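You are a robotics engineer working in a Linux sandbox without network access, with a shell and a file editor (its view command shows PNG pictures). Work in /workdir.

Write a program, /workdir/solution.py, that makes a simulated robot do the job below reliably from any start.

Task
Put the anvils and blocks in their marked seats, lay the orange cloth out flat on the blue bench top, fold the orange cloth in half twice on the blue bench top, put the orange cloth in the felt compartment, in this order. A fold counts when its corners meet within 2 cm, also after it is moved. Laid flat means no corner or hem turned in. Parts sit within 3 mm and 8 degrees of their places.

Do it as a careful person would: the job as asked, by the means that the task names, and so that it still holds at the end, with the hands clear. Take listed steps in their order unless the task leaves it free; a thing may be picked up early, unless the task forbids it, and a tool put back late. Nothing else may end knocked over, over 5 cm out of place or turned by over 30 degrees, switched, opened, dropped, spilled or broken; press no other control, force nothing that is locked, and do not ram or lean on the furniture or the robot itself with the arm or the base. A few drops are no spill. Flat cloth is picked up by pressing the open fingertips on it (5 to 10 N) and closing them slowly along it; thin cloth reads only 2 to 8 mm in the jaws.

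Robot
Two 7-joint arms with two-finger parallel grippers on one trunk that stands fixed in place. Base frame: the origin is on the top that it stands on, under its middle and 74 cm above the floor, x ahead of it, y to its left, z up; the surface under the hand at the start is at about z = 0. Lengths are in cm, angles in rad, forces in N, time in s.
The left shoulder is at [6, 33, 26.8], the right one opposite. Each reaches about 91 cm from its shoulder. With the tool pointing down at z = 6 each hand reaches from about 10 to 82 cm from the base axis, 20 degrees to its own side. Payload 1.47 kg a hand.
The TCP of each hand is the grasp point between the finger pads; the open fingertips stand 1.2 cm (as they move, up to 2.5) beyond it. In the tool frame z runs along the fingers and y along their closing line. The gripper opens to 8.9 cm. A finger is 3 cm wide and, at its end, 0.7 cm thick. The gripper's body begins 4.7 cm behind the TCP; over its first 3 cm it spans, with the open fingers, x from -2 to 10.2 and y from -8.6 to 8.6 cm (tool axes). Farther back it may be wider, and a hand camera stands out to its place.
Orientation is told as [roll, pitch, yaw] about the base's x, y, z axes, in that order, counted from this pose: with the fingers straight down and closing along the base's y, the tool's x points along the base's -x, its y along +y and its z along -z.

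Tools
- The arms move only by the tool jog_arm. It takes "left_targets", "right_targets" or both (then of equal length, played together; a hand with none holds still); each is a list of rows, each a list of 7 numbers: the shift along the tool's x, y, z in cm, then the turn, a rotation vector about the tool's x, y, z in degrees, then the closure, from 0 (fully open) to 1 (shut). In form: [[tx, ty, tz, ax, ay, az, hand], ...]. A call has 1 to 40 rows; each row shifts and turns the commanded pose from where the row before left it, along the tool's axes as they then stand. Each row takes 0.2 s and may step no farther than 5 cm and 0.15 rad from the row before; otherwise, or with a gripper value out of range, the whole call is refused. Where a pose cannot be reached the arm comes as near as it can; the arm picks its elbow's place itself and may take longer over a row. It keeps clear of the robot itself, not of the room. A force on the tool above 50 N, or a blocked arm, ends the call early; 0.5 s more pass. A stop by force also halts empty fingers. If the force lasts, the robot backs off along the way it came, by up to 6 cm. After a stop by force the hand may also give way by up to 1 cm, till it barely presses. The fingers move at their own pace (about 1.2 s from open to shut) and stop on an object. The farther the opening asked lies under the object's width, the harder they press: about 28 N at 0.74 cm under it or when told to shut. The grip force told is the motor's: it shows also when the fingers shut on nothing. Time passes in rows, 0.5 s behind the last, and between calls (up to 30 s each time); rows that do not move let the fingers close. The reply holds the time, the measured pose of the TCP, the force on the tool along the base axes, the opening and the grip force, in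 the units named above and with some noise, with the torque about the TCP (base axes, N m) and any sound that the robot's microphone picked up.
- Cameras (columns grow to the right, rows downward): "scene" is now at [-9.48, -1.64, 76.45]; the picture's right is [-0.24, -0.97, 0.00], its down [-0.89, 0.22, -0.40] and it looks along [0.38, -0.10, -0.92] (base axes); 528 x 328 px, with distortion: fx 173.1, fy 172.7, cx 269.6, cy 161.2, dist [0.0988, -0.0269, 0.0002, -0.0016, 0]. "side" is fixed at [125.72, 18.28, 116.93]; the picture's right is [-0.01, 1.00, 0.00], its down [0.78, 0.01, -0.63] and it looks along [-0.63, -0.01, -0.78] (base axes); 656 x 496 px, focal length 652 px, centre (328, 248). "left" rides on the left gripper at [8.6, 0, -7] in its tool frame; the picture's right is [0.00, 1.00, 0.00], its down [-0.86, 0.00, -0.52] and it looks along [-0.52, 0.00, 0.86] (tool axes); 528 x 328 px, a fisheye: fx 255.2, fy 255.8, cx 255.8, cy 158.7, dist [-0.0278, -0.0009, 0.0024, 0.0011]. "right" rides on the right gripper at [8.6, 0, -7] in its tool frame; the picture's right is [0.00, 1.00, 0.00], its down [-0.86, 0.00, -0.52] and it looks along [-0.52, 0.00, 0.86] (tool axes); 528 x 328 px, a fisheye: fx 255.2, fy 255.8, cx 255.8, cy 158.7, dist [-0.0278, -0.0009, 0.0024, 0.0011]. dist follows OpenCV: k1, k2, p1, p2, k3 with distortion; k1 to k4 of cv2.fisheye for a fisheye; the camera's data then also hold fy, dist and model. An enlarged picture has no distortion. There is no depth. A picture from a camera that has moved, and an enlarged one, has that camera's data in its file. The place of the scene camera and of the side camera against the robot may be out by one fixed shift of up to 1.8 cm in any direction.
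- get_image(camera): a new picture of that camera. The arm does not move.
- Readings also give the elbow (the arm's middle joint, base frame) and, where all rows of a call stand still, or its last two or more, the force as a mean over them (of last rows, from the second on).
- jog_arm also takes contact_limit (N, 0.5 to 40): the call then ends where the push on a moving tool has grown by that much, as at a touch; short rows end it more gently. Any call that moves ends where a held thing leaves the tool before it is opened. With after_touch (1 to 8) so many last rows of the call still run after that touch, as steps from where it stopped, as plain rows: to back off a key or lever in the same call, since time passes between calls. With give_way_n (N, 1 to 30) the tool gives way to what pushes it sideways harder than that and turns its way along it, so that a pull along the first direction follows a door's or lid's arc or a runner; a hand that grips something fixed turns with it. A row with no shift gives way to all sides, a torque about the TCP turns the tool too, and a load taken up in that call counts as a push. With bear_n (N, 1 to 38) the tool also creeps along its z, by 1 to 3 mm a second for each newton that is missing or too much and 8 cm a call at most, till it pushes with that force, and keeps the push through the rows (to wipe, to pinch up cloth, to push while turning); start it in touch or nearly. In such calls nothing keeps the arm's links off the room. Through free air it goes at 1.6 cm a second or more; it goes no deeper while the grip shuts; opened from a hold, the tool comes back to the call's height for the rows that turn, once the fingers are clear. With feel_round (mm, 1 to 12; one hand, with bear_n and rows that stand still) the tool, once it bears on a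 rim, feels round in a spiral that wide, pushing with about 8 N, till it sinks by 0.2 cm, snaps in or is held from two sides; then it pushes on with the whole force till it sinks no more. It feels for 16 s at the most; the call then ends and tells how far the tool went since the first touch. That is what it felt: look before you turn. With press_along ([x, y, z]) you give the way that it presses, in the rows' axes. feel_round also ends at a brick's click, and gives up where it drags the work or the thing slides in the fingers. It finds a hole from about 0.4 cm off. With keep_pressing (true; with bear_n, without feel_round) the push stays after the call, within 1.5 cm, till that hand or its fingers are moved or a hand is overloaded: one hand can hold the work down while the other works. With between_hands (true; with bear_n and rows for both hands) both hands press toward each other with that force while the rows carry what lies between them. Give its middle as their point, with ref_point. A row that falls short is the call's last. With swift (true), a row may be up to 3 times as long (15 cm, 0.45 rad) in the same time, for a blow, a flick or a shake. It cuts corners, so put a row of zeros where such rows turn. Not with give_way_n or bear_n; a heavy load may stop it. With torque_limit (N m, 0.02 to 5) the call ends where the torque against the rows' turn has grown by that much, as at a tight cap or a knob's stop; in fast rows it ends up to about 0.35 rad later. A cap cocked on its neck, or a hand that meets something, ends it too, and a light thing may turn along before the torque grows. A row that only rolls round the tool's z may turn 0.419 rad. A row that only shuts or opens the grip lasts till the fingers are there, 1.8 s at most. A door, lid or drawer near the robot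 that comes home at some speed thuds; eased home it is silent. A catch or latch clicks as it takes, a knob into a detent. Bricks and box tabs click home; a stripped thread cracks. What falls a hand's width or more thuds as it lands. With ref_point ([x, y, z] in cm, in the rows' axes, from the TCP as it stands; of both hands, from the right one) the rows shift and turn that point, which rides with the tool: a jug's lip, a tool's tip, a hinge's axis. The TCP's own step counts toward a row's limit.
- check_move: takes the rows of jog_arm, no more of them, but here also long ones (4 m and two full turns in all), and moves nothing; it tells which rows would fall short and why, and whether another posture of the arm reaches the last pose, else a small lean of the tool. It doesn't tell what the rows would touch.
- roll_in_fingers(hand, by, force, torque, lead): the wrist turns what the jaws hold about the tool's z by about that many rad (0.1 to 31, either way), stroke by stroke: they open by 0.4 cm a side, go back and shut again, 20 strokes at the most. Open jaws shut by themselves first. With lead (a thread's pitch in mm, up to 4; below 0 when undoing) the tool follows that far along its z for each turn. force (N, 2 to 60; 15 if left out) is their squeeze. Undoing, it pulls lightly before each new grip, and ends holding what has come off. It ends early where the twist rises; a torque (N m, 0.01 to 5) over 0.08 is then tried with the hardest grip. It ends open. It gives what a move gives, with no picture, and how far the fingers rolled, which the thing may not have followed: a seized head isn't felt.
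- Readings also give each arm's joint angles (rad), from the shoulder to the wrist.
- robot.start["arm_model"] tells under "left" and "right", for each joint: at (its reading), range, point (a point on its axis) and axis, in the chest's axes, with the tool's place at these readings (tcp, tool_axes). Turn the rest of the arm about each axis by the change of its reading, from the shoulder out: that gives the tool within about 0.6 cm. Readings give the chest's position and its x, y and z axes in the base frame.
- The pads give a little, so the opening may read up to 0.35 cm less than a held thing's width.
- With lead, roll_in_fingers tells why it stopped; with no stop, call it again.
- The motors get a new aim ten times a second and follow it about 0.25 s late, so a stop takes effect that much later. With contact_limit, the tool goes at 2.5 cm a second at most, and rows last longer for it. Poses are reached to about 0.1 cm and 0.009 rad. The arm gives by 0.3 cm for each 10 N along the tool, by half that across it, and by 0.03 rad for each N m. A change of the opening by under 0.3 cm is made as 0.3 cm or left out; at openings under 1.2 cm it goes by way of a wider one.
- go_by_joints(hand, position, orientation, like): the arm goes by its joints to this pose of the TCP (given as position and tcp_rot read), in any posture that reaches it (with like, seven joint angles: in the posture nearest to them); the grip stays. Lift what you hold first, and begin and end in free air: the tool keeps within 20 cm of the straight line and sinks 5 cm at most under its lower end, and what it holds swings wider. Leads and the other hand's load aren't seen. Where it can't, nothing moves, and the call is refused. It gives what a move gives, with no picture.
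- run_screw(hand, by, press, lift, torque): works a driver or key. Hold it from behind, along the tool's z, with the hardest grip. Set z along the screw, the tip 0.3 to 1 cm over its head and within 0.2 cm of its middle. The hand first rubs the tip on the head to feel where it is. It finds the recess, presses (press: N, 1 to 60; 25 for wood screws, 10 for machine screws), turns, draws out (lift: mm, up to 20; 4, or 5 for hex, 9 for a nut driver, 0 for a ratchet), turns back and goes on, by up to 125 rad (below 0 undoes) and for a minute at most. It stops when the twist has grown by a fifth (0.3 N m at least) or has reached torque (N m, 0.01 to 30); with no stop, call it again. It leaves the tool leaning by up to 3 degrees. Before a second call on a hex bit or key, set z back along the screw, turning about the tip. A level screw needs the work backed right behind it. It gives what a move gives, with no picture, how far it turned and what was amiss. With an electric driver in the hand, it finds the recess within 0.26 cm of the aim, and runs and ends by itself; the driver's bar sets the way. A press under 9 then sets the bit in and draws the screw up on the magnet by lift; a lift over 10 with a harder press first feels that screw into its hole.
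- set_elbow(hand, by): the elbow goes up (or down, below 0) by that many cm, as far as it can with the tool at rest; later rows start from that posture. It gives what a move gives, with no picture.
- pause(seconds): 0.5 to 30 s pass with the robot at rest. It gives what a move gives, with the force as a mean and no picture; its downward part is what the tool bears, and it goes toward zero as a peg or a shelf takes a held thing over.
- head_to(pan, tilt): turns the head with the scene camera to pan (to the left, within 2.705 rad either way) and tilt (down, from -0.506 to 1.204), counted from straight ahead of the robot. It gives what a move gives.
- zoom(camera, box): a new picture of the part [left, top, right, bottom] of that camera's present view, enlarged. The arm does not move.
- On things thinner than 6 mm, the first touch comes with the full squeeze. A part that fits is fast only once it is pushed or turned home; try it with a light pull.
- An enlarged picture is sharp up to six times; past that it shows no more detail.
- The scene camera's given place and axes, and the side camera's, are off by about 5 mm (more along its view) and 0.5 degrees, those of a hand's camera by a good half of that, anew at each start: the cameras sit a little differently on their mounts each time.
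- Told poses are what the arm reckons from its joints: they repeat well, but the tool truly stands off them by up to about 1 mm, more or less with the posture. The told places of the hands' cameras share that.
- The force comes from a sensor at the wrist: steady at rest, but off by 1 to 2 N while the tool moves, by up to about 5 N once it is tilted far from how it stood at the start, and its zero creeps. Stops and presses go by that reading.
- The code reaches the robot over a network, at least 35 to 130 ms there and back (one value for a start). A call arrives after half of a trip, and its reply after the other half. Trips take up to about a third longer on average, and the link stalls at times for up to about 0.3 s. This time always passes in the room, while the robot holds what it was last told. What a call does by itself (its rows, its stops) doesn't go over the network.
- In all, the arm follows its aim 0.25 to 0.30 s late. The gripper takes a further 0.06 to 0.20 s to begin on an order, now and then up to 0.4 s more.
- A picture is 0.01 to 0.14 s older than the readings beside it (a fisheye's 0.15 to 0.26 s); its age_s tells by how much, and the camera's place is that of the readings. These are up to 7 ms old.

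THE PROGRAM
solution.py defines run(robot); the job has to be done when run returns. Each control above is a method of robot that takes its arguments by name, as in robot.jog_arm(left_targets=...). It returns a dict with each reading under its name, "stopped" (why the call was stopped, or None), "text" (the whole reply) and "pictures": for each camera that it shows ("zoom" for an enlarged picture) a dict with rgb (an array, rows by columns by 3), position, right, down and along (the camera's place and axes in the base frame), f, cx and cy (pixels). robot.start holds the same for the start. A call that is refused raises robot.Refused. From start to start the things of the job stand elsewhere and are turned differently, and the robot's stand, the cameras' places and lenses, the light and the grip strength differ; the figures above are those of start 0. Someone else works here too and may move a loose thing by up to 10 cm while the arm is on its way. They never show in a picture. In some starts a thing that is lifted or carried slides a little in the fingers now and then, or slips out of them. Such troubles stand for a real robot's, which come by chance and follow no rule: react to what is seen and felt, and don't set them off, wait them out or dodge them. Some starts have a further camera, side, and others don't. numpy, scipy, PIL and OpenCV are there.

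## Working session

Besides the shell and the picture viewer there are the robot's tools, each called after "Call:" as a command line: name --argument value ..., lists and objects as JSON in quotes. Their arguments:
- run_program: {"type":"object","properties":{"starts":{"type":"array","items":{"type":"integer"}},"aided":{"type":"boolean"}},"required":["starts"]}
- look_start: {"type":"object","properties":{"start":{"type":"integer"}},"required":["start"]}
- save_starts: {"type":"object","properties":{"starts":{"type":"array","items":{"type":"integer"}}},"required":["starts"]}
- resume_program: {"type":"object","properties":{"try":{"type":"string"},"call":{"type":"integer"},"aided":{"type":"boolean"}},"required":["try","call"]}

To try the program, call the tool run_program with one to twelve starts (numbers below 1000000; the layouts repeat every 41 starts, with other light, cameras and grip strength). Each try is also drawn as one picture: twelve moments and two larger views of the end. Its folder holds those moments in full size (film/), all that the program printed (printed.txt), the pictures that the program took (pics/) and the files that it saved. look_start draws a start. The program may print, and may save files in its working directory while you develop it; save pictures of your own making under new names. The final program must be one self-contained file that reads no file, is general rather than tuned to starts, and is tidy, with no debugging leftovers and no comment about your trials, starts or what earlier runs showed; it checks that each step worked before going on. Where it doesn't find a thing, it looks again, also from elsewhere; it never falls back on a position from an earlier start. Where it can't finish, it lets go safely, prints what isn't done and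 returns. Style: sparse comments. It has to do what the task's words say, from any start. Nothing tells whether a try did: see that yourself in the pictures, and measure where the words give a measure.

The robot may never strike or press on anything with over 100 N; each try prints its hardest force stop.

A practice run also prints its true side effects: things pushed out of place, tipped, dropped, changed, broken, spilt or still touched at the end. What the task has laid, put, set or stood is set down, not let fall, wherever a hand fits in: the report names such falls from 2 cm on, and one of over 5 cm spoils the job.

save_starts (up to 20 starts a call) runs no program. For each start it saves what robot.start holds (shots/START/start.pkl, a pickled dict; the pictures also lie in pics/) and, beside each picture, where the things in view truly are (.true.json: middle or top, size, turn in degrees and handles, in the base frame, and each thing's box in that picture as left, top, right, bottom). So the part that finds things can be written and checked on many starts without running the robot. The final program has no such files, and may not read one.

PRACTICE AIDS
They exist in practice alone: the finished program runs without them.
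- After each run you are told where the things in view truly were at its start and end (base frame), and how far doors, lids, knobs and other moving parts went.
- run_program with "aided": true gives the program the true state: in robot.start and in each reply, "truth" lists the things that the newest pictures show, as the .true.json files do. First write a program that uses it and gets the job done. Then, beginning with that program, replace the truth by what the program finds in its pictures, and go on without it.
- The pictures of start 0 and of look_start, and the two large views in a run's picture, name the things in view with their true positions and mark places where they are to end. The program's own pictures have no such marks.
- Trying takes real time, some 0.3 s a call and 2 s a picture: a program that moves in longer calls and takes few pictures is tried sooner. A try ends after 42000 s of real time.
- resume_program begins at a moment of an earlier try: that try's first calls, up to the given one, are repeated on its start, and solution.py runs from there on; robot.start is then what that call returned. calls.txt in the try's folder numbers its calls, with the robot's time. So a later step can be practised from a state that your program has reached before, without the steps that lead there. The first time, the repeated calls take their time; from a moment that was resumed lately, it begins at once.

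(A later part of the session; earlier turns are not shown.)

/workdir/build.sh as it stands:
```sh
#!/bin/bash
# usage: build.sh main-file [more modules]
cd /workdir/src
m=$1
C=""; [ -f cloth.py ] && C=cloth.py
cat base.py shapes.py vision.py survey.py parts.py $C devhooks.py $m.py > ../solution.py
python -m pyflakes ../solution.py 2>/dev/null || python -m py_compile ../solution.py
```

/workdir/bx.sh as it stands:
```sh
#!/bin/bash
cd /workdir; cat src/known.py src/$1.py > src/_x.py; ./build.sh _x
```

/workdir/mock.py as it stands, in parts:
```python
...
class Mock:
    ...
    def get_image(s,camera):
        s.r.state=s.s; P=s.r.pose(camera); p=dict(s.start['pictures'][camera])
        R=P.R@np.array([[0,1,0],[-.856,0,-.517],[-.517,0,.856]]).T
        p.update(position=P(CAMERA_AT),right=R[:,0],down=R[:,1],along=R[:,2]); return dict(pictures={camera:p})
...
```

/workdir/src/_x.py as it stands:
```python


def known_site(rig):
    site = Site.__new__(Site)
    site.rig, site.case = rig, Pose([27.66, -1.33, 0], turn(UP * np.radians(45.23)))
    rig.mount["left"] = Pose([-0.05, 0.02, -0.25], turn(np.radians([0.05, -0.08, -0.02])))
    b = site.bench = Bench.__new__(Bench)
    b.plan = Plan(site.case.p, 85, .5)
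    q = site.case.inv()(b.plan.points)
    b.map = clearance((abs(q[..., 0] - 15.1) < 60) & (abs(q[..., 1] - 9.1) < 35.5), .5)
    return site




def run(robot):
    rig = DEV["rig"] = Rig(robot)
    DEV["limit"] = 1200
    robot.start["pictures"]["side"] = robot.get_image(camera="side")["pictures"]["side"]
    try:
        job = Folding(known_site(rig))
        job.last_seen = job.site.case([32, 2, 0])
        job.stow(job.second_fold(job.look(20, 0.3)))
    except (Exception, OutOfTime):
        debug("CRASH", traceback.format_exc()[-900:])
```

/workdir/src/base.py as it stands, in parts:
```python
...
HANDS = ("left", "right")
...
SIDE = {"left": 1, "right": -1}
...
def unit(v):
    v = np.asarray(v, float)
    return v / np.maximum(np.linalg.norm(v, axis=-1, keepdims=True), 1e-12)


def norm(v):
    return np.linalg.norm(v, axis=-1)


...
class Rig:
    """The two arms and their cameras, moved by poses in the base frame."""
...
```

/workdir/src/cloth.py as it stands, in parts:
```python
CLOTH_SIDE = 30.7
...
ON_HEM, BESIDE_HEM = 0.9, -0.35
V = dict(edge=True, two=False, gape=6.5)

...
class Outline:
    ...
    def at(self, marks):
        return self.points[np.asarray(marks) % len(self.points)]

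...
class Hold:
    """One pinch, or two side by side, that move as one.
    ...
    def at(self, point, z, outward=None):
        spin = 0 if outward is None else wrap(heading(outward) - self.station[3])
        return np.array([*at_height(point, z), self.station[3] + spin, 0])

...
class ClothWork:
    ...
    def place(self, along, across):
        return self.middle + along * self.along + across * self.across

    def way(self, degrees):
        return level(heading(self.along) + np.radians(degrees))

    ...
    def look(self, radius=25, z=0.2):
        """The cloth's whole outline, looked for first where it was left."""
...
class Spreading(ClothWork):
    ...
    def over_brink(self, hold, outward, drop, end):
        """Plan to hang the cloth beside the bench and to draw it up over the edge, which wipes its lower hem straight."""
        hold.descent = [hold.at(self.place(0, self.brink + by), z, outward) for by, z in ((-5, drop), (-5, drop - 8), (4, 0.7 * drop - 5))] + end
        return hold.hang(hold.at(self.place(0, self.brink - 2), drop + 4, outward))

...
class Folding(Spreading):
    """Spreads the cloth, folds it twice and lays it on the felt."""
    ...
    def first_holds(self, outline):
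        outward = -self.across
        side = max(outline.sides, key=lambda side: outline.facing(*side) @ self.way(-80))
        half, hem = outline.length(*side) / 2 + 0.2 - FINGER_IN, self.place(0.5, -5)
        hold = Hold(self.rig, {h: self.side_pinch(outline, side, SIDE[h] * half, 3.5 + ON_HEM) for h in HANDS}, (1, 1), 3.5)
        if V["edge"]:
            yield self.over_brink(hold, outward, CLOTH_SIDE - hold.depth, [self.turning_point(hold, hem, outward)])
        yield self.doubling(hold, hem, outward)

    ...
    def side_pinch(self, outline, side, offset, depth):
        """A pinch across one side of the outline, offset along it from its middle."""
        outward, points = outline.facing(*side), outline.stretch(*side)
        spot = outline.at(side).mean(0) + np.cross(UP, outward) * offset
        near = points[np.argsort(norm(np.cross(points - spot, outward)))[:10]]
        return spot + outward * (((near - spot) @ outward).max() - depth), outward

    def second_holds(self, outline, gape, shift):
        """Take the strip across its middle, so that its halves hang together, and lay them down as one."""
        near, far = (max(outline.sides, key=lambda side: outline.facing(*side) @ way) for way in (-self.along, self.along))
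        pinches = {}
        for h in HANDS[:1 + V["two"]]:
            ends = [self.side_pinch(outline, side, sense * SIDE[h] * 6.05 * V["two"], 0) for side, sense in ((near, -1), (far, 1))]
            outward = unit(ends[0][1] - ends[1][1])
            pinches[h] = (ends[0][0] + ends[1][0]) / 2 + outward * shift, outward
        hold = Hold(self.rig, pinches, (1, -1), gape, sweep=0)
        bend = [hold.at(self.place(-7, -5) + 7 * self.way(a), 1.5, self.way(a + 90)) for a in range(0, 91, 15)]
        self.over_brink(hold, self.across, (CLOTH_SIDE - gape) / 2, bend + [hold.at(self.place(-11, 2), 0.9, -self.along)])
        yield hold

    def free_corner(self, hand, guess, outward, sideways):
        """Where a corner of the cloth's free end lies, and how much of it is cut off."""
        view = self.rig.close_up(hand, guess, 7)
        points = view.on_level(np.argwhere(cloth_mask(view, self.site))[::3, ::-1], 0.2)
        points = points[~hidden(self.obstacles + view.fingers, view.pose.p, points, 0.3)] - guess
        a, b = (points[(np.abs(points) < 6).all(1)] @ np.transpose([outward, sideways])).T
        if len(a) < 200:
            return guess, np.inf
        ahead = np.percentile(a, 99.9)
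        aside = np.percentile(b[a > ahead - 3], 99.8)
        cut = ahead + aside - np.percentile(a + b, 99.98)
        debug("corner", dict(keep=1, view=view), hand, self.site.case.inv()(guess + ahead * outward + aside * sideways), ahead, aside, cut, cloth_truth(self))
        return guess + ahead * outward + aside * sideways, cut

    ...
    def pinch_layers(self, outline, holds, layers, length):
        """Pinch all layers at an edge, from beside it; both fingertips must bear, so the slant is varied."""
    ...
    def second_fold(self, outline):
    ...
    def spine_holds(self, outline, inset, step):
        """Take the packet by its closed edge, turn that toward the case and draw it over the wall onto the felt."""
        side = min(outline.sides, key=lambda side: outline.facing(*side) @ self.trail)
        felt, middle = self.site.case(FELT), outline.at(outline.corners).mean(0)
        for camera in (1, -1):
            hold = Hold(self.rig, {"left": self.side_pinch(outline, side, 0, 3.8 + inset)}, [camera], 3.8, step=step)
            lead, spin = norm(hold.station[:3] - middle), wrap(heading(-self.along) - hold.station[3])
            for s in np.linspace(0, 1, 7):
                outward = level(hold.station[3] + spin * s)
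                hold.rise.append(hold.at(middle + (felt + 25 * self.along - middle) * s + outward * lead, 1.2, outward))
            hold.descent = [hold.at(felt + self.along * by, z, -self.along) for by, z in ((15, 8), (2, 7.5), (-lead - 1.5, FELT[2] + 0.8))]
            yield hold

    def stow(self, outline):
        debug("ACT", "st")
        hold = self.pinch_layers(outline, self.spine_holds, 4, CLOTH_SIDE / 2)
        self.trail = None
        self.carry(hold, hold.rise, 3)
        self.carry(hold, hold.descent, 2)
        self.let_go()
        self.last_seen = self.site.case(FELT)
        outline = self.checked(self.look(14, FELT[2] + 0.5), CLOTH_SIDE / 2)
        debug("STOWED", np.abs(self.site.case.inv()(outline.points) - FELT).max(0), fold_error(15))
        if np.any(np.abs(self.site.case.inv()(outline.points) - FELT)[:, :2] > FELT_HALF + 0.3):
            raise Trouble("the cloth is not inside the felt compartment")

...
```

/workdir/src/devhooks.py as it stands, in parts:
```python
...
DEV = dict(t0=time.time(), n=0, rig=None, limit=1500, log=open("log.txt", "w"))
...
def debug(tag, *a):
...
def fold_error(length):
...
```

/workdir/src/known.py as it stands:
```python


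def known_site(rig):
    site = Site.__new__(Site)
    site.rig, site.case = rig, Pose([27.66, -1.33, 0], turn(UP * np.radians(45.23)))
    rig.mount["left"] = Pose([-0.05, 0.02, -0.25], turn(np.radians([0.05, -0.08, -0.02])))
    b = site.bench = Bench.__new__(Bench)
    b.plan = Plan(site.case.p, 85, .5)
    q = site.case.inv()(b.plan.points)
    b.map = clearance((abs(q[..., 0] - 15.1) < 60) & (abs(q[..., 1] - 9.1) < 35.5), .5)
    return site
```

View /workdir/pics/m.png

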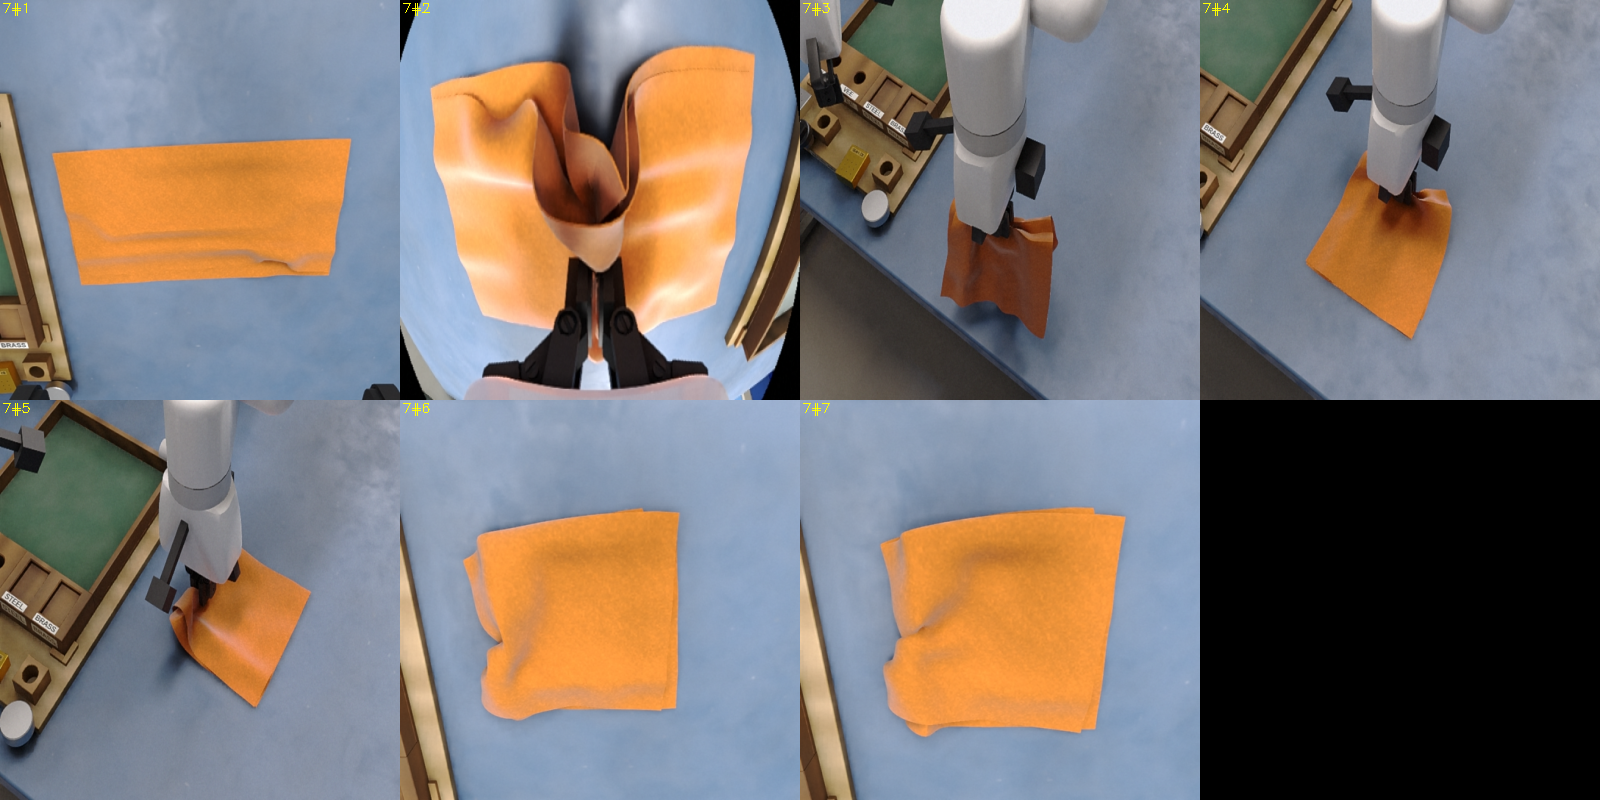

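```bash
cd /workdir
python - <<'E'
import re
s=open('src/cloth.py').read()
s=s.replace("V = dict(edge=True, two=False, gape=6.5)","V = dict(edge=True, two=True, gape=6.5)")
old=s[s.index("        for camera in (1, -1):\n            hold = Hold(self.rig, {\"left\": self.side_pinch"):s.index("            lead, spin = norm(")]
new='''        for sense in (1, -1):
            pinches = {h: self.side_pinch(outline, side, sense * SIDE[h] * 5.9, 3.8 + inset) for h in HANDS}
            hold = Hold(self.rig, pinches, (1, -1), 3.8, step=step)
'''
s=s.replace(old,new)
s=s.replace("((15, 8), (2, 7.5), (-lead","((16, 6.5), (3, 6.2), (-lead")
s=s.replace("self.pinch_layers(outline, self.spine_holds, 4, CLOTH_SIDE / 2)","self.pinch_layers(outline, self.spine_holds, 1.1, CLOTH_SIDE / 2)")
open('src/cloth.py','w').write(s)
E
cat mock.py; cat mock4.py | head -50
```

```text
"""dry run of the cloth code: kinematics only, scripted outlines"""
import os,pickle,sys
os.makedirs('/tmp/mock',exist_ok=True); os.chdir('/tmp/mock')
exec(compile(open('/workdir/solution.py').read(),'/workdir/solution.py','exec'))
CASEP=Pose([27.635,-1.495,0],turn(UP*np.pi/4))
SCRIPT=[[(30,-8),(45,-6),(48,8),(34,8)],[(26,-8),(48,-4),(50,18),(27,21)],[(17,17),(33,-8),(50,16)],[(18,-13),(48,-13),(47,14),(44,16),(18,17.5)],[(18,-13),(48.7,-13),(48.7,17.7),(18,17.7)],[(18.5,-5),(49.2,-5),(49.2,10.3),(18.5,10.3)],[(32.9,9.9),(21.1,.1),(31,-11.7),(42.7,-1.8)],[(-7.5,-4.5),(7.5,-4.5),(7.5,10.5),(-7.5,10.5)]]
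class Mock:
    class Refused(Exception): pass
    def __init__(s):
        s.start=pickle.load(open('/workdir/shots/%s/start.pkl'%(sys.argv[1] if len(sys.argv)>1 else 0),'rb')); s.s=dict(s.start); s.stage=0; s.closed=False; s.r=Rig(s)
    def jog_arm(s,left_targets=None,right_targets=None,**o):
        for h,rows in (('left',left_targets),('right',right_targets)):
            if rows is None: continue
            assert 1<=len(rows)<=40
            s.r.state=s.s; P=s.r.pose(h)
            for r in rows:
                assert norm(np.array(r[:3]))<=5 and norm(np.radians(r[3:6]))<=(.15 if norm(np.array(r[:5]))>1e-6 else .419) and 0<=r[6]<=1,r
                P=P@Pose(r[:3],turn(np.radians(r[3:6])))
                w=s.r.wrist_turn(h,P)
            s.s[h+'_position']=P.p.tolist(); s.s[h+'_tcp_rot']=Rotation.from_matrix(P.R@TOOL_DOWN).as_euler('xyz').tolist()
            s.s[h+'_width']=max([.2,.2,.2,.2,.2,.42,.8,.8][min(s.stage,7)],(1-r[6])*8.9); s.s[h+'_joint angles']=[0]*6+[w*SIDE[h]]
            s.low=min(getattr(s,'low',9),min((1-r[6])*8.9 for r in rows)); s.s[h+'_ft_force']=[0,0,max(0,(tip_reach(s.s[h+'_width'])-P.p[2]+.1)/.03)]
            n=len(rows)
        c=rows[-1][6]==1 if rows else left_targets[-1][6]==1
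        if s.closed and not c: s.stage+=1
        if s.stage>8: raise OutOfTime()
        s.closed=c; s.s['time']+=n*.2+.7
        s.s.update(stopped=None,text=''); return dict(s.s)
    def check_move(s,**k): return dict(text='every row is in reach')
    def get_image(s,camera):
        s.r.state=s.s; P=s.r.pose(camera); p=dict(s.start['pictures'][camera])
        R=P.R@np.array([[0,1,0],[-.856,0,-.517],[-.517,0,.856]]).T
        p.update(position=P(CAMERA_AT),right=R[:,0],down=R[:,1],along=R[:,2]); return dict(pictures={camera:p})
    def zoom(s,camera,box):
        p=s.get_image(camera)['pictures'][camera]; k=528/(box[2]-box[0])*.9
        p.update(model=None,f=p['f']*k,fy=p['f']*k,cx=(p['cx']-(box[0]+box[2])/2)*k+264,cy=(p['cy']-(box[1]+box[3])/2)*k+264,rgb=np.full((528,528,3),(90,120,170),np.uint8))
        q=View(p).project(CASEP([(u,v,0) for u,v in SCRIPT[min(s.stage,7)]]))
        cv2.fillPoly(p['rgb'],[np.clip(q,-5e3,5e3).astype(np.int32)],(220,130,30)); return dict(pictures=dict(zoom=p))
def fake_site(self,rig):
    self.rig=rig; self.case=CASEP; self.views=[]; b=self.bench=Bench.__new__(Bench); b.plan=Plan(CASEP.p,85,.5)
    q=CASEP.inv()(b.plan.points); b.map=clearance((abs(q[...,0]-15.1)<60)&(abs(q[...,1]-9.1)<35.5),.5)
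Site.__init__=fake_site
Seating.__init__=lambda *a:None; Seating.run=lambda *a:None
Folding.free_corner=lambda s,h,g,*a:(g,0)
peek=lambda *a:None
run(Mock())
print(*[l[:900 if 'CRASH' in l else 150] for l in open('log.txt') if ' jog:' not in l and 'peek' not in l and 'ed: {' not in l and 'down:' not in l][-60:],sep='')
"""dry run of the cloth code: kinematics only, scripted outlines"""
import os,pickle,sys
os.makedirs('/tmp/mock',exist_ok=True); os.chdir('/tmp/mock')
exec(compile(open('/workdir/solution.py').read(),'/workdir/solution.py','exec'))
CASEP=Pose([27.635,-1.495,0],turn(UP*np.pi/4))
SCRIPT=[[(30,-8),(45,-6),(48,8),(34,8)],[(24,-9),(39,10),(33,29),(19,12)],[(17,-5),(47.5,-5),(47.5,25.5),(17,25.5)],[(15.5,-9),(46,-9),(46,6),(15.5,6)],[(24.5,-7),(35,3.3),(24.5,14),(14,3.3)],[(-7.5,-4.5),(7.5,-4.5),(7.5,10.5),(-7.5,10.5)]]
SCRIPT=[[(17,-18),(47.5,-18),(47.5,12.5),(17,12.5)],[(17,-3),(47.5,-3),(47.5,12.5),(17,12.5)],[(22,-3),(37.5,-3),(37.5,12.5),(22,12.5)]]+SCRIPT[-1:]*3
class Mock:
    class Refused(Exception): pass
    def __init__(s):
        s.start=pickle.load(open('/workdir/shots/%s/start.pkl'%(sys.argv[1] if len(sys.argv)>1 else 0),'rb')); s.s=dict(s.start); s.stage=0; s.closed=False; s.r=Rig(s)
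    def jog_arm(s,left_targets=None,right_targets=None,**o):
        for h,rows in (('left',left_targets),('right',right_targets)):
            if rows is None: continue
            assert 1<=len(rows)<=40
            s.r.state=s.s; P=s.r.pose(h)
            for r in rows:
                assert norm(np.array(r[:3]))<=5 and norm(np.radians(r[3:6]))<=(.15 if norm(np.array(r[:5]))>1e-6 else .419) and 0<=r[6]<=1,r
                P=P@Pose(r[:3],turn(np.radians(r[3:6])))
                w=s.r.wrist_turn(h,P)
            s.s[h+'_position']=P.p.tolist(); s.s[h+'_tcp_rot']=Rotation.from_matrix(P.R@TOOL_DOWN).as_euler('xyz').tolist()
            s.s[h+'_width']=max([.2,.2,.2,.4,.8,.8][min(s.stage,5)],(1-r[6])*8.9); s.s[h+'_joint angles']=[0]*6+[w*SIDE[h]]
            s.low=min(getattr(s,'low',9),min((1-r[6])*8.9 for r in rows)); s.s[h+'_ft_force']=[0,0,max(0,(tip_reach(s.s[h+'_width'])-P.p[2]+.1)/.03)]
            n=len(rows)
        c=min(s.s['left_width'],s.s['right_width'])<1
        if s.closed and not c: s.stage+=1
        if s.stage>5: raise OutOfTime()
        s.closed=c; s.s['time']+=n*.2+.7
        s.s.update(stopped=None,text=''); return dict(s.s)
    def check_move(s,**k): return dict(text='every row is in reach')
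    def get_image(s,camera):
        s.r.state=s.s; P=s.r.pose(camera); p=dict(s.start['pictures'][camera])
        R=P.R@np.array([[0,1,0],[-.856,0,-.517],[-.517,0,.856]]).T
        p.update(position=P(CAMERA_AT),right=R[:,0],down=R[:,1],along=R[:,2]); return dict(pictures={camera:p})
    def zoom(s,camera,box):
        p=s.get_image(camera)['pictures'][camera]; k=528/(box[2]-box[0])*.9
        p.update(model=None,f=p['f']*k,fy=p['f']*k,cx=(p['cx']-(box[0]+box[2])/2)*k+264,cy=(p['cy']-(box[1]+box[3])/2)*k+264,rgb=np.full((528,528,3),(90,120,170),np.uint8))
        q=View(p).project(CASEP([(u,v,0) for u,v in SCRIPT[min(s.stage,5)]]))
        cv2.fillPoly(p['rgb'],[np.clip(q,-5e3,5e3).astype(np.int32)],(220,130,30)); return dict(pictures=dict(zoom=p))
def fake_site(self,rig):
    self.rig=rig; self.case=CASEP; self.views=[]; b=self.bench=Bench.__new__(Bench); b.plan=Plan(CASEP.p,85,.5)
    q=CASEP.inv()(b.plan.points); b.map=clearance((abs(q[...,0]-15.1)<60)&(abs(q[...,1]-9.1)<35.5),.5)
Site.__init__=fake_site
Seating.__init__=lambda *a:None; Seating.run=lambda *a:None
peek=lambda *a:None
fold_error=lambda *a:(0,0)
Trial.corner_ahead=lambda s,h,g,f,side:g
run(Mock())
print(*[l[:900 if 'CRASH' in l else 150] for l in open('log.txt') if ' jog:' not in l and 'peek' not in l and 'ed: {' not in l][-45:],sep='')
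```

```bash
cd /workdir; cat src/base.py
```

```text
from itertools import combinations, product

import cv2
import numpy as np
from scipy import ndimage
from scipy.optimize import least_squares
from scipy.spatial.transform import Rotation

HANDS = ("left", "right")
OTHER = {"left": "right", "right": "left"}
SIDE = {"left": 1, "right": -1}
UP = np.array([0.0, 0.0, 1.0])
TOOL_DOWN = np.diag([-1.0, 1.0, -1.0])
CAMERA_AT = np.array([8.6, 0.0, -7.0])
CAMERA_TILT = np.radians(31.1)
FULL_OPEN = 8.9


class Trouble(Exception):
    """A step did not work out."""


def unit(v):
    v = np.asarray(v, float)
    return v / np.maximum(np.linalg.norm(v, axis=-1, keepdims=True), 1e-12)


def norm(v):
    return np.linalg.norm(v, axis=-1)


def turn(rotvec):
    return Rotation.from_rotvec(rotvec).as_matrix()


def rotvec(R):
    return Rotation.from_matrix(R).as_rotvec()


def heading(v):
    return np.arctan2(v[1], v[0])


def level(angle):
    return np.array([np.cos(angle), np.sin(angle), 0.0])


def wrap(angle):
    return (angle + np.pi) % (2 * np.pi) - np.pi


def at_height(p, z):
    return np.array([p[0], p[1], z], float)


class Pose:
    def __init__(self, p=(0, 0, 0), R=np.eye(3)):
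        self.p, self.R = np.array(p, float), np.array(R, float)

    def __call__(self, points):
        return np.asarray(points, float) @ self.R.T + self.p

    def __matmul__(self, other):
        return Pose(self(other.p), self.R @ other.R)

    def inv(self):
        return Pose(-self.R.T @ self.p, self.R.T)

    def shifted(self, by):
        return Pose(self.p + by, self.R)


def tip_reach(width):
    """How far the fingertips stand beyond the TCP; they swing on 5.5 cm links."""
    return np.sqrt(5.5 ** 2 - (3.55 - (FULL_OPEN - width) / 2) ** 2) - 3.0


def tool_axes(yaw, lean=(0, 0, 0)):
    """Tool turned by yaw, with its fingers leaning from straight down toward the level vector lean (rad)."""
    return turn(np.cross(lean, UP)) @ turn(UP * yaw) @ TOOL_DOWN


def tool_yaw(R):
    return np.arctan2(-R[1, 0] - R[0, 1], R[1, 1] - R[0, 0])


def tool_lean(R):
    return unit(at_height(R[:, 2], 0)) * (np.pi - tilt_of(R))


def tilt_of(R):
    return np.arccos(np.clip(R[2, 2], -1, 1))


class View:
    """A picture with its camera."""

    def __init__(self, picture, mount=Pose(), fingers=()):
        self.rgb, self.fingers, self.tone = picture["rgb"], fingers, None
        axes = np.array([picture["right"], picture["down"], picture["along"]], float).T
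        self.told = Pose(picture["position"], Rotation.from_matrix(axes).as_matrix())
        self.pose = self.told @ mount
        self.f = np.array([picture["f"], picture.get("fy", picture["f"])], float)
        self.centre = np.array([picture["cx"], picture["cy"]], float)
        self.size = np.array(self.rgb.shape[1::-1])
        self.lens = None
        if picture.get("model"):
            k = picture["dist"]
            if picture["model"] == "fisheye":
                a = np.linspace(0, 1.5, 400)
                self.lens = np.tan(a), a * (1 + k[0] * a ** 2 + k[1] * a ** 4 + k[2] * a ** 6 + k[3] * a ** 8)
            else:
                r = np.linspace(0, 1.9, 400)
                self.lens = r, np.maximum.accumulate(r * (1 + k[0] * r ** 2 + k[1] * r ** 4 + k[4] * r ** 6))

    def project(self, points):
        q = (np.asarray(points, float) - self.pose.p) @ self.pose.R
        xy = q[..., :2] / np.maximum(q[..., 2:], 1e-3)
        if self.lens:
            r = np.maximum(norm(xy), 1e-9)
            xy = xy * (np.interp(r, *self.lens, right=50) / r)[..., None]
        return xy * self.f + self.centre

    def rays(self, pixels):
        xy = (np.asarray(pixels, float) - self.centre) / self.f
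        if self.lens:
            r = np.maximum(norm(xy), 1e-9)
            xy = xy * (np.interp(r, *self.lens[::-1]) / r)[..., None]
        return unit(np.concatenate([xy, np.ones_like(xy[..., :1])], -1) @ self.pose.R.T)

    def on_level(self, pixels, z):
        d = self.rays(pixels)
        return self.pose.p + d * (z - self.pose.p[2]) / np.minimum(d[..., 2:], -1e-3)

    def inside(self, pixels, margin=0):
        return np.all((pixels >= margin) & (pixels <= self.size - 1 - margin), -1)


class Rig:
    """The two arms and their cameras, moved by poses in the base frame."""

    def __init__(self, robot):
        self.robot = robot
        self.state = dict(robot.start)
        self.opening = {h: self.width(h) if self.state[h + "_finger_force"] < 5 else 0.0 for h in HANDS}
        self.mount = {h: Pose() for h in (*HANDS, "scene", "side")}
        self.shoulder = {"left": np.array([6, 33, 26.8]), "right": np.array([6, -33, 26.8])}
        self.lens = {}

    def note(self, reply):
        self.state.update(reply)
        return reply

    def pose(self, hand):
        R = Rotation.from_euler("xyz", self.state[hand + "_tcp_rot"]).as_matrix() @ TOOL_DOWN
        return Pose(self.state[hand + "_position"], R)

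    def width(self, hand):
        return self.state[hand + "_width"]

    def force(self, hand):
        return np.array(self.state[hand + "_ft_force"], float)

    def fingers(self):
        return [solid.placed(self.pose(h)) for h in HANDS for solid in gripper_solids(self.width(h))]

    def last_joint(self, hand):
        return self.state[hand + "_joint angles"][6] * SIDE[hand]

    def wrist_turn(self, hand, pose):
        """The tool's yaw counted from the middle of the last joint's range."""
        return wrap(tool_yaw(pose.R) - heading(pose([0, 0, -25]) - self.shoulder[hand]) - np.pi)

    def path(self, hand, goals, step, swing, counts=None):
        """Poses from the present one through the goals, never turning the wrist through its stop."""
        start = self.pose(hand)
        twist = self.last_joint(hand) + wrap(self.wrist_turn(hand, start) - self.last_joint(hand))
        legs = []
        for i, goal in enumerate(goals):
            yaw0, lean0, lean1 = tool_yaw(start.R), tool_lean(start.R), tool_lean(goal.R)
            spin = wrap(tool_yaw(goal.R) - yaw0)
            change = self.wrist_turn(hand, goal) - twist
            if abs(spin) > 0.3 or norm(goal.p - start.p) > 15:
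                spin = change + wrap(spin - change)
            twist += spin + wrap(change - spin)
            n = counts[i] if counts else int(max(1, np.ceil(norm(goal.p - start.p) / step),
                                                 np.ceil(np.hypot(spin, 1.3 * norm(lean1 - lean0)) / swing)))
            legs.append([Pose(start.p + (goal.p - start.p) * s, tool_axes(yaw0 + spin * s, lean0 + (lean1 - lean0) * s))
                         for s in np.arange(1, n + 1) / n])
            start = goal
        return legs

    def rows(self, start, poses, openings):
        out = []
        for pose, opening in zip(poses, openings):
            step = start.inv() @ pose
            closure = float(np.clip(1 - opening / FULL_OPEN, 0, 1))
            out.append([*step.p.tolist(), *np.degrees(rotvec(step.R)).tolist(), closure])
            start = pose
        return out

    def jog(self, rows, **options):
        for i in range(0, len(next(iter(rows.values()))), 40):
            reply = self.note(self.robot.jog_arm(**{h + "_targets": r[i:i + 40] for h, r in rows.items()}, **options))
            debug("jog", {h: self.pose(h).p for h in rows}, (reply["stopped"] or "")[:90], reply["text"][:200] * ("out of reach" in reply["text"]))
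            if reply["stopped"] or "out of reach" in reply["text"]:
                return False
        return True

    def move(self, goals, opening=None, step=4.0, swing=0.125, rest=0, **options):
        """Take each hand in goals through its poses, together; tells whether they came through."""
        goals = {h: [g] if isinstance(g, Pose) else list(g) for h, g in goals.items()}
        counts = np.max([[len(leg) for leg in self.path(h, g, step, swing)] for h, g in goals.items()], 0).tolist()
        rows = {}
        for h, g in goals.items():
            poses = sum(self.path(h, g, step, swing, counts), []) + g[-1:] * rest
            self.opening[h] = self.opening[h] if opening is None else opening
            rows[h] = self.rows(self.pose(h), poses, [self.opening[h]] * len(poses))
        return self.jog(rows, **options)

    def stroke(self, shifts, openings, **options):
        """Shift the hands from where they were last sent, a row for each shift, so that a push is kept up."""
        rows = {}
        for h, way in shifts.items():
            rows[h] = self.rows(self.pose(h), [self.pose(h).shifted(by) for by in way], openings)
            self.opening[h] = openings[-1]
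        return self.jog(rows, **options)

    def route(self, hand, goal, height=16.0):
        """Up, across and down to the goal."""
        ends = self.pose(hand), goal
        return [Pose(at_height(end.p, max(end.p[2], height)), end.R) for end in ends] + [goal]

    def travel(self, hand, goal, opening=None):
        if self.move({hand: self.route(hand, goal)}, opening, rest=2):
            return
        if not self.state["stopped"]:
            self.unbend(hand)
        if not self.move({hand: self.route(hand, goal, 22)}, opening, rest=2):
            raise Trouble(f"the {hand} hand was stopped on its way")

    def unbend(self, hand):
        """Bring an arm that has run out of reach back to an easy posture."""
        out = at_height(self.pose(hand).p - self.shoulder[hand], 0)
        place = self.shoulder[hand] + unit(out) * np.clip(norm(out) - 10, 30, 50)
        try:
            self.note(self.robot.go_by_joints(hand=hand, position=place.tolist(), orientation=[0, 0, float(wrap(heading(out) + np.pi))],
                                              like=list(self.robot.start[hand + "_joint angles"])))
            debug("unbent", self.state["text"][:300])
        except self.robot.Refused as refusal:
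            print(refusal)

    def park(self, hand):
        outward = 0.7 * SIDE[hand]
        place = self.shoulder[hand] + 30 * level(outward) + 2 * UP
        if norm(self.pose(hand).p - place) > 3:
            self.travel(hand, Pose(place, tool_axes(outward + np.pi + np.clip(self.last_joint(hand), -2.4, 2.4))))

    def reaches(self, hand, goals):
        poses = sum(self.path(hand, goals, 12.0, 0.5), [])
        try:
            reply = self.robot.check_move(**{hand + "_targets": self.rows(self.pose(hand), poses, [4.0] * len(poses))})
        except self.robot.Refused as refusal:
            debug("refused", str(refusal))
            return False
        debug("check", reply["text"][:300])
        return "fall short" not in reply["text"]

    def grip(self, hand, opening, rows=1, rest=0):
        openings = np.linspace(self.opening[hand], opening, rows + 1)[1:].tolist() + [opening] * rest
        return self.stroke({hand: np.zeros((len(openings), 3))}, openings)

    def picture(self, camera):
        picture = self.note(self.robot.get_image(camera=camera))["pictures"][camera]
        view = View(picture, self.mount[camera], self.fingers())
        if camera in HANDS:
            self.lens[camera] = View(picture)
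            self.lens[camera].pose = self.pose(camera).inv() @ view.told
        return view

    def close_up(self, hand, point, radius):
        """An enlarged picture of a ball round the point."""
        if hand not in self.lens:
            self.picture(hand)
        lens = self.lens[hand]
        q = self.pose(hand).inv()(point)
        half = min(lens.f[0] * np.arctan(radius / norm(q - lens.pose.p)), lens.size[1] / 2 - 1)
        middle = np.clip(lens.project(q), half, lens.size - 1 - half)
        box = np.round([*(middle - half), *(middle + half)]).astype(int).tolist()
        picture = self.note(self.robot.zoom(camera=hand, box=box))["pictures"]["zoom"]
        return View(picture, self.mount[hand], self.fingers())


def camera_pose(target, distance, yaw, slant=0.0):
    """Tool pose whose camera looks at target, heading yaw, slant rad up from straight down."""
    R = tool_axes(yaw, level(yaw) * (slant - CAMERA_TILT))
    sight = level(yaw) * np.sin(slant) - UP * np.cos(slant)
    return Pose(np.asarray(target) - sight * distance - R @ CAMERA_AT, R)


def tips_at(point, R, width=0.0):
    return Pose(np.asarray(point) - R[:, 2] * tip_reach(width), R)
```

```bash
cd /workdir; sed -i 's/\[(32.9,9.9),(21.1,.1),(31,-11.7),(42.7,-1.8)\]/[(18,-5),(33,-5),(33,10),(18,10)]/' mock.py; ./build.sh run_cloth; python mock.py 7 | tail -22; python mock.py 2 | tail -16; ./bx.sh exp7
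```

```text
[65 1] no: right 2.44 0.60 0.60 59.72
[65 1] no: left 4.12 0.00 0.20 43.10
[65 1] no: right 3.24 0.60 0.60 59.72
[65 1] ACT: R- 3.52 {'left': np.float64(0.5704777099669399), 'right': np.float64(0.9544711020721395)} [33.05 -7.57 49.59 16.03] 22.32 3.70
[72 1] closed: [(0.2, np.float64(11.521438588830046)), (0.2, np.float64(11.521438588830165))]
[73 1] pinched: [0.2, 0.2] [0.0, 0.0]
[78 1] tightened: False 27.30 {'left': (([0., 0., 0.]), 0.2), 'right': (([0., 0., 0.]), 0.2)}
[91 1] look: #10 807.25 [[27.1, 29.6, 26.8, 28.8], [0.1, 0.2, 0.1, 0.5], [1.7, 1.7, 1.7, 1.9]] None
[93 1] look: #11 860.88 [[30.1, 29.4, 26.6, 29.0], [0.2, 0.2, 0.2, 1.7], [1.6, 1.7, 1.7, 2.2]] None
[93 1] ACT: H+ 2.12 180.25 27.08
[100 1] closed: [(0.2, np.float64(11.521438588829218)), (0.2, np.float64(11.521438588830062))]
[101 1] pinched: [0.2, 0.2] [0.0, 0.0]
[119 2] look: #14 936.52 [[30.4, 30.2, 30.3, 30.5], [0.2, 0.1, 0.2, 0.2], [1.7, 1.7, 1.7, 1.7]] None
[119 2] ACT: f1
[127 2] closed: [(0.2, np.float64(11.521438588830001)), (0.2, np.float64(11.521438588830046))]
[128 2] pinched: [0.2, 0.2] [0.0, 0.0]
[146 2] look: #17 462.91 [[14.9, 30.2, 15.1, 30.3], [0.1, 0.1, 0.2, 0.2], [1.7, 1.7, 1.7, 1.7]] None
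[146 2] FOLDED: None
[146 2] ACT: f2
[146 2] no: right 3.04 0.60 0.60 59.92
[146 2] CRASH: Traceback (most recent call last): |   File "/workdir/solution.py", line 1983, in run |     Folding(site).run() |     ~~~~~~~~~~~~~~~~~^^ |   File "/workdir/solution.py", line 1869, in run |     return self.stow(self.second_fold(self.first_fold(hold))) |                      ~~~~~~~~~~~~~~~~^^^^^^^^^^^^^^^^^^^^^^^ |   File "/workdir/solution.py", line 1828, in second_fold |     self.pinch(hold, 2.3) |     ~~~~~~~~~~^^^^^^^^^^^ |   File "/workdir/solution.py", line 1500, in pinch |     rig, tools = self.rig, {h: hold.jaws(h, hold.gape) for h in hold.hands} |                                                                 ^^^^^^^^^^ | AttributeError: 'NoneType' object has no attribute 'hands' | 

[78 1] tightened: False 27.30 {'left': (([0., 0., 0.]), 0.2), 'right': (([0., 0., 0.]), 0.2)}
[91 1] look: #10 807.25 [[27.1, 29.6, 26.8, 28.8], [0.1, 0.2, 0.1, 0.5], [1.7, 1.7, 1.7, 1.9]] None
[93 1] look: #11 860.88 [[30.1, 29.4, 26.6, 29.0], [0.2, 0.2, 0.2, 1.7], [1.6, 1.7, 1.7, 2.2]] None
[93 1] ACT: He 2.12 180.25 27.08
[100 1] closed: [(0.2, np.float64(11.521438588829218)), (0.2, np.float64(11.521438588830062))]
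[101 1] pinched: [0.2, 0.2] [0.0, 0.0]
[120 1] look: #14 935.69 [[30.4, 30.2, 30.5, 30.3], [0.2, 0.1, 0.3, 0.1], [1.7, 1.7, 1.7, 1.7]] None
[120 1] ACT: f1
[128 1] closed: [(0.2, np.float64(11.521438588830062)), (0.2, np.float64(11.521438588830046))]
[129 1] pinched: [0.2, 0.2] [0.0, 0.0]
[149 2] look: #17 462.91 [[14.9, 30.2, 15.1, 30.3], [0.1, 0.1, 0.2, 0.2], [1.7, 1.7, 1.7, 1.7]] None
[149 2] FOLDED: None
[149 2] ACT: f2
[149 2] no: right 3.04 0.60 0.60 59.92
[149 2] CRASH: Traceback (most recent call last): |   File "/workdir/solution.py", line 1983, in run |     Folding(site).run() |     ~~~~~~~~~~~~~~~~~^^ |   File "/workdir/solution.py", line 1869, in run |     return self.stow(self.second_fold(self.first_fold(hold))) |                      ~~~~~~~~~~~~~~~~^^^^^^^^^^^^^^^^^^^^^^^ |   File "/workdir/solution.py", line 1828, in second_fold |     self.pinch(hold, 2.3) |     ~~~~~~~~~~^^^^^^^^^^^ |   File "/workdir/solution.py", line 1500, in pinch |     rig, tools = self.rig, {h: hold.jaws(h, hold.gape) for h in hold.hands} |                                                                 ^^^^^^^^^^ | AttributeError: 'NoneType' object has no attribute 'hands' | 
```

```bash
cd /workdir; python - <<'E'
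s=open('src/cloth.py').read()
s=s.replace("V = dict(edge=True, two=True, gape=6.5)","V = dict(edge=True, two=True, gape=6.5, off=4.0)")
old=s[s.index("        pinches = {}\n        for h in HANDS[:1 + V"):s.index("    def free_corner")]
new='''        pinches = {}
        for h in HANDS[:1 + V["two"]]:
            offset = SIDE[h] * 5.9 if V["two"] else -V["off"]
            ends = [self.side_pinch(outline, side, sense * offset, 0) for side, sense in ((near, -1), (far, 1))]
            outward = unit(ends[0][1] - ends[1][1])
            pinches[h] = (ends[0][0] + ends[1][0]) / 2 + outward * shift, outward
        hold = Hold(self.rig, pinches, (1, -1), gape, sweep=0)
        bend = [hold.at(self.place(-12, -12) + 11 * self.way(a), 1.5, self.way(a + 90)) for a in range(15, 91, 15)]
        self.over_brink(hold, self.way(100), (CLOTH_SIDE - gape) / 2, bend + [hold.at(self.place(-13, -1), 0.9, -self.along)])
        yield hold

'''
s=s.replace(old,new)
s=s.replace("self.place(0.5, -5)","self.place(-1, -5)")
open('src/cloth.py','w').write(s)
s=open('mock.py').read()
s=s.replace("[(18.5,-5),(49.2,-5),(49.2,10.3),(18.5,10.3)]","[(16.8,-5.8),(47.5,-5.8),(47.5,9.5),(16.8,9.5)]")
open('mock.py','w').write(s)
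E
cat > src/exp7.py <<'E'


def run(robot):
    rig = DEV["rig"] = Rig(robot)
    DEV["limit"] = 1200
    robot.start["pictures"]["side"] = robot.get_image(camera="side")["pictures"]["side"]
    try:
        import os
        debug("cwd", os.getcwd())
        try:
            lines = open("/workdir/queue.txt").read().splitlines()
            V.update(eval(lines[0]))
            open("/workdir/queue.txt", "w").write("\n".join(lines[1:]))
        except Exception as e:
            debug("queue", str(e))
        debug("variant", V, time.strftime("%X"))
        job = Folding(known_site(rig))
        job.last_seen = job.site.case([32, 2, 0])
        outline = job.second_fold(job.look(20, 0.3))
        if fold_error(15)[1] < 2.5:
            job.stow(outline)
    except (Exception, OutOfTime):
        debug("CRASH", traceback.format_exc()[-900:])
E
./build.sh run_cloth; python mock.py 7 | tail -12; python mock.py 2 | tail -12; ./bx.sh exp7
```

```text
[93 1] ACT: H+ 2.12 180.25 27.08
[100 1] closed: [(0.2, np.float64(11.521438588829218)), (0.2, np.float64(11.521438588830062))]
[101 1] pinched: [0.2, 0.2] [0.0, 0.0]
[119 2] look: #14 936.52 [[30.4, 30.2, 30.3, 30.5], [0.2, 0.1, 0.2, 0.2], [1.7, 1.7, 1.7, 1.7]] None
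[119 2] ACT: f1
[127 2] closed: [(0.2, np.float64(11.521438588830001)), (0.2, np.float64(11.521438588830046))]
[128 2] pinched: [0.2, 0.2] [0.0, 0.0]
[146 2] look: #17 464.61 [[14.9, 30.4, 14.9, 30.4], [0.1, 0.2, 0.1, 0.2], [1.7, 1.7, 1.7, 1.7]] None
[146 2] FOLDED: None
[146 2] ACT: f2
[146 2] CRASH: Traceback (most recent call last): |   File "/workdir/solution.py", line 1984, in run |     Folding(site).run() |     ~~~~~~~~~~~~~~~~~^^ |   File "/workdir/solution.py", line 1870, in run |     return self.stow(self.second_fold(self.first_fold(hold))) |                      ~~~~~~~~~~~~~~~~^^^^^^^^^^^^^^^^^^^^^^^ |   File "/workdir/solution.py", line 1829, in second_fold |     self.pinch(hold, 2.3) |     ~~~~~~~~~~^^^^^^^^^^^ |   File "/workdir/solution.py", line 1500, in pinch |     rig, tools = self.rig, {h: hold.jaws(h, hold.gape) for h in hold.hands} |                                                                 ^^^^^^^^^^ | AttributeError: 'NoneType' object has no attribute 'hands' | 

[93 2] ACT: He 2.12 180.25 27.08
[100 2] closed: [(0.2, np.float64(11.521438588829218)), (0.2, np.float64(11.521438588830062))]
[101 2] pinched: [0.2, 0.2] [0.0, 0.0]
[120 2] look: #14 935.69 [[30.4, 30.2, 30.5, 30.3], [0.2, 0.1, 0.3, 0.1], [1.7, 1.7, 1.7, 1.7]] None
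[120 2] ACT: f1
[128 2] closed: [(0.2, np.float64(11.521438588830062)), (0.2, np.float64(11.521438588830046))]
[129 2] pinched: [0.2, 0.2] [0.0, 0.0]
[149 2] look: #17 464.61 [[14.9, 30.4, 14.9, 30.4], [0.1, 0.2, 0.1, 0.2], [1.7, 1.7, 1.7, 1.7]] None
[149 2] FOLDED: None
[149 2] ACT: f2
[149 2] CRASH: Traceback (most recent call last): |   File "/workdir/solution.py", line 1984, in run |     Folding(site).run() |     ~~~~~~~~~~~~~~~~~^^ |   File "/workdir/solution.py", line 1870, in run |     return self.stow(self.second_fold(self.first_fold(hold))) |                      ~~~~~~~~~~~~~~~~^^^^^^^^^^^^^^^^^^^^^^^ |   File "/workdir/solution.py", line 1829, in second_fold |     self.pinch(hold, 2.3) |     ~~~~~~~~~~^^^^^^^^^^^ |   File "/workdir/solution.py", line 1500, in pinch |     rig, tools = self.rig, {h: hold.jaws(h, hold.gape) for h in hold.hands} |                                                                 ^^^^^^^^^^ | AttributeError: 'NoneType' object has no attribute 'hands' | 
```

```bash
cd /workdir; ./build.sh run_cloth; sed 's/^run(Mock())/_ha=hands_apart\ndef hands_apart(tools,sh):\n    balls, radii = np.array([[0, 0, -11], [0, 0, -22], [8, 0, -10]]), np.array([5.5, 5.0, 2.9])\n    gaps = norm(tools["left"](balls)[:, None] - tools["right"](balls)) - radii - radii[:, None]\n    if gaps.min()<3: debug("apart",gaps.min(),[round(float(norm((np.linspace(tools[h].p, sh[h], 30) - tools[OTHER[h]](balls[1]))[:, :2]).min()),1) for h in HANDS],[CASEP.inv()(tools[h].p) for h in HANDS],[CASEP.R.T@tool_lean(tools[h].R) for h in HANDS])\n    return gaps.min()>-3 if gaps.min()<3 else _ha(tools,sh)\nrun(Mock())/; s/else 150/else 200/' mock.py > /tmp/m2.py; python /tmp/m2.py 7 | tail -42
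```

```text
[154 1] apart: 0.80 [11.8, 11.8] [([37.19, -9.98, 14.8 ]), ([ 28.25, -17.68,  14.8 ])] [([0., 0., 0.]), ([0., 0., 0.])]
[154 1] apart: 0.80 [11.8, 11.8] [([ 37.89, -13.99,  16.34]), ([ 27.78, -20.07,  16.34])] [([0., 0., 0.]), ([0., 0., 0.])]
[154 1] apart: 0.80 [11.8, 11.8] [([ 38.43, -18.53,  17.48]), ([ 27.53, -23.04,  17.48])] [([0., 0., 0.]), ([0., 0., 0.])]
[154 1] apart: 0.71 [11.7, 11.7] [([ 38.72, -23.02,  17.28]), ([ 27.43, -26.39,  17.28])] [([ 0.02, -0.05,  0.  ]), ([0., 0., 0.])]
[154 1] apart: 0.59 [11.6, 11.6] [([ 38.81, -26.44,  15.17]), ([ 27.42, -29.26,  15.2 ])] [([ 0.07, -0.15,  0.  ]), ([ 0.01, -0.  ,  0.  ])]
[154 1] apart: 0.50 [11.5, 11.7] [([ 38.87, -28.01,  12.09]), ([ 27.45, -30.57,  12.14])] [([ 0.08, -0.19,  0.  ]), ([ 0., -0.,  0.])]
[154 1] apart: 0.49 [11.4, 11.5] [([ 38.93, -26.84,   8.94]), ([ 27.45, -29.22,   8.96])] [([ 0.06, -0.13,  0.  ]), ([0., 0., 0.])]
[154 1] apart: 0.80 [11.4, 11.8] [([ 38.9 , -23.33,   6.5 ]), ([ 27.3, -25.5,   6.5])] [([0., 0., 0.]), ([0., 0., 0.])]
[154 1] apart: 0.80 [11.4, 11.8] [([ 38.56, -17.94,   5.29]), ([ 27.01, -20.34,   5.29])] [([0., 0., 0.]), ([0., 0., 0.])]
[154 1] apart: 0.80 [11.5, 11.8] [([ 37.97, -12.49,   4.71]), ([ 26.59, -15.59,   4.71])] [([0., 0., 0.]), ([0., 0., 0.])]
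[154 1] apart: 0.80 [11.7, 11.8] [([37.01, -7.8 ,  4.23]), ([ 26.03, -12.13,   4.23])] [([0., 0., 0.]), ([0., 0., 0.])]
[154 1] apart: 0.80 [11.8, 11.8] [([35.67, -3.96,  3.97]), ([25.46, -9.87,  3.97])] [([0., 0., 0.]), ([0., 0., 0.])]
[154 1] apart: 0.80 [11.8, 11.8] [([33.78, -1.11,  3.93]), ([24.87, -8.85,  3.93])] [([0., 0., 0.]), ([0., 0., 0.])]
[154 1] apart: 0.80 [11.8, 11.8] [([31.39,  1.14,  3.93]), ([24.19, -8.2 ,  3.93])] [([0., 0., 0.]), ([0., 0., 0.])]
[154 1] apart: 0.80 [11.8, 11.8] [([28.61,  2.88,  3.93]), ([23.39, -7.71,  3.93])] [([0., 0., 0.]), ([0., 0., 0.])]
[154 1] apart: 0.80 [11.8, 11.8] [([25.43,  4.03,  3.78]), ([22.3 , -7.34,  3.78])] [([0., 0., 0.]), ([0., 0., 0.])]
[154 1] apart: 0.80 [11.8, 11.8] [([22.93,  4.62,  3.63]), ([21.4 , -7.08,  3.63])] [([0., 0., 0.]), ([0., 0., 0.])]
[154 1] apart: 0.80 [11.8, 11.8] [([21.2 ,  4.86,  3.48]), ([20.72, -6.93,  3.48])] [([0., 0., 0.]), ([0., 0., 0.])]
[154 1] apart: 0.80 [11.8, 11.8] [([20.27,  4.92,  3.33]), ([20.27, -6.88,  3.33])] [([0., 0., 0.]), ([0., 0., 0.])]
[164 1] closed: [(0.42, np.float64(12.022751345973944)), (0.42, np.float64(12.022751345973841))]
[165 1] pinched: [0.42, 0.42] [0.0, 0.0]
[165 1] hand: #17 [32.12  2.    1.2 ] None
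[185 2] look: #21 218.99 [[14.8, 14.5, 14.8, 14.5], [0.2, 0.0, 0.2, 0.0], [1.6, 1.7, 1.7, 1.7]] None
[185 2] FOLDED: None
[185 2] ACT: st
[185 2] apart: 0.80 [0.9, 10.9] [([19.38, -3.28,  2.6 ]), ([19.41,  8.52,  2.6 ])] [([ 0.09, -0.  ,  0.  ]), ([ 0.09, -0.  ,  0.  ])]
[185 2] apart: 0.80 [3.2, 11.4] [([21.07, -3.23,  3.05]), ([21.09,  8.57,  3.05])] [([0., 0., 0.]), ([0., 0., 0.])]
[185 2] apart: 0.80 [2.9, 11.4] [([19.69, -3.19,  4.68]), ([19.7 ,  8.61,  4.68])] [([0., 0., 0.]), ([0., 0., 0.])]
[185 2] apart: 0.80 [2.2, 11.4] [([16.92, -3.14,  6.27]), ([16.93,  8.66,  6.27])] [([0., 0., 0.]), ([0., 0., 0.])]
[185 2] apart: 0.80 [1.0, 11.3] [([12.77, -3.1 ,  7.83]), ([12.77,  8.7 ,  7.83])] [([0., 0., 0.]), ([0., 0., 0.])]
[185 2] apart: 0.80 [0.4, 11.2] [([ 7.73, -3.1 ,  8.4 ]), ([7.73, 8.7 , 8.4 ])] [([0., 0., 0.]), ([0., 0., 0.])]
[185 2] apart: 0.80 [1.9, 11.0] [([ 2.38, -3.1 ,  7.42]), ([2.38, 8.7 , 7.42])] [([0., 0., 0.]), ([0., 0., 0.])]
[185 2] apart: 0.80 [2.9, 10.8] [([-1.59, -3.1 ,  6.48]), ([-1.59,  8.7 ,  6.48])] [([0., 0., 0.]), ([0., 0., 0.])]
[185 2] apart: 0.80 [3.5, 10.7] [([-4.18, -3.1 ,  5.57]), ([-4.18,  8.7 ,  5.57])] [([0., 0., 0.]), ([0., 0., 0.])]
[185 2] apart: 0.80 [3.8, 10.6] [([-5.45, -3.1 ,  5.03]), ([-5.45,  8.7 ,  5.03])] [([0., 0., 0.]), ([0., 0., 0.])]
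[196 2] closed: [(0.8, np.float64(12.907225485210768)), (0.8, np.float64(12.907225485211375))]
[197 2] pinched: [0.8, 0.8] [0.09, 0.09]
[212 2] look: #24 196.14 [[13.9, 13.9, 13.9, 13.8], [0.1, 0.1, 0.1, 0.0], [1.6, 1.7, 1.7, 1.6]] None
[212 2] FOLDED: None
[212 2] STOWED: [7.04 7.9  1.8 ] None
[212 2] ACT: DONE
```

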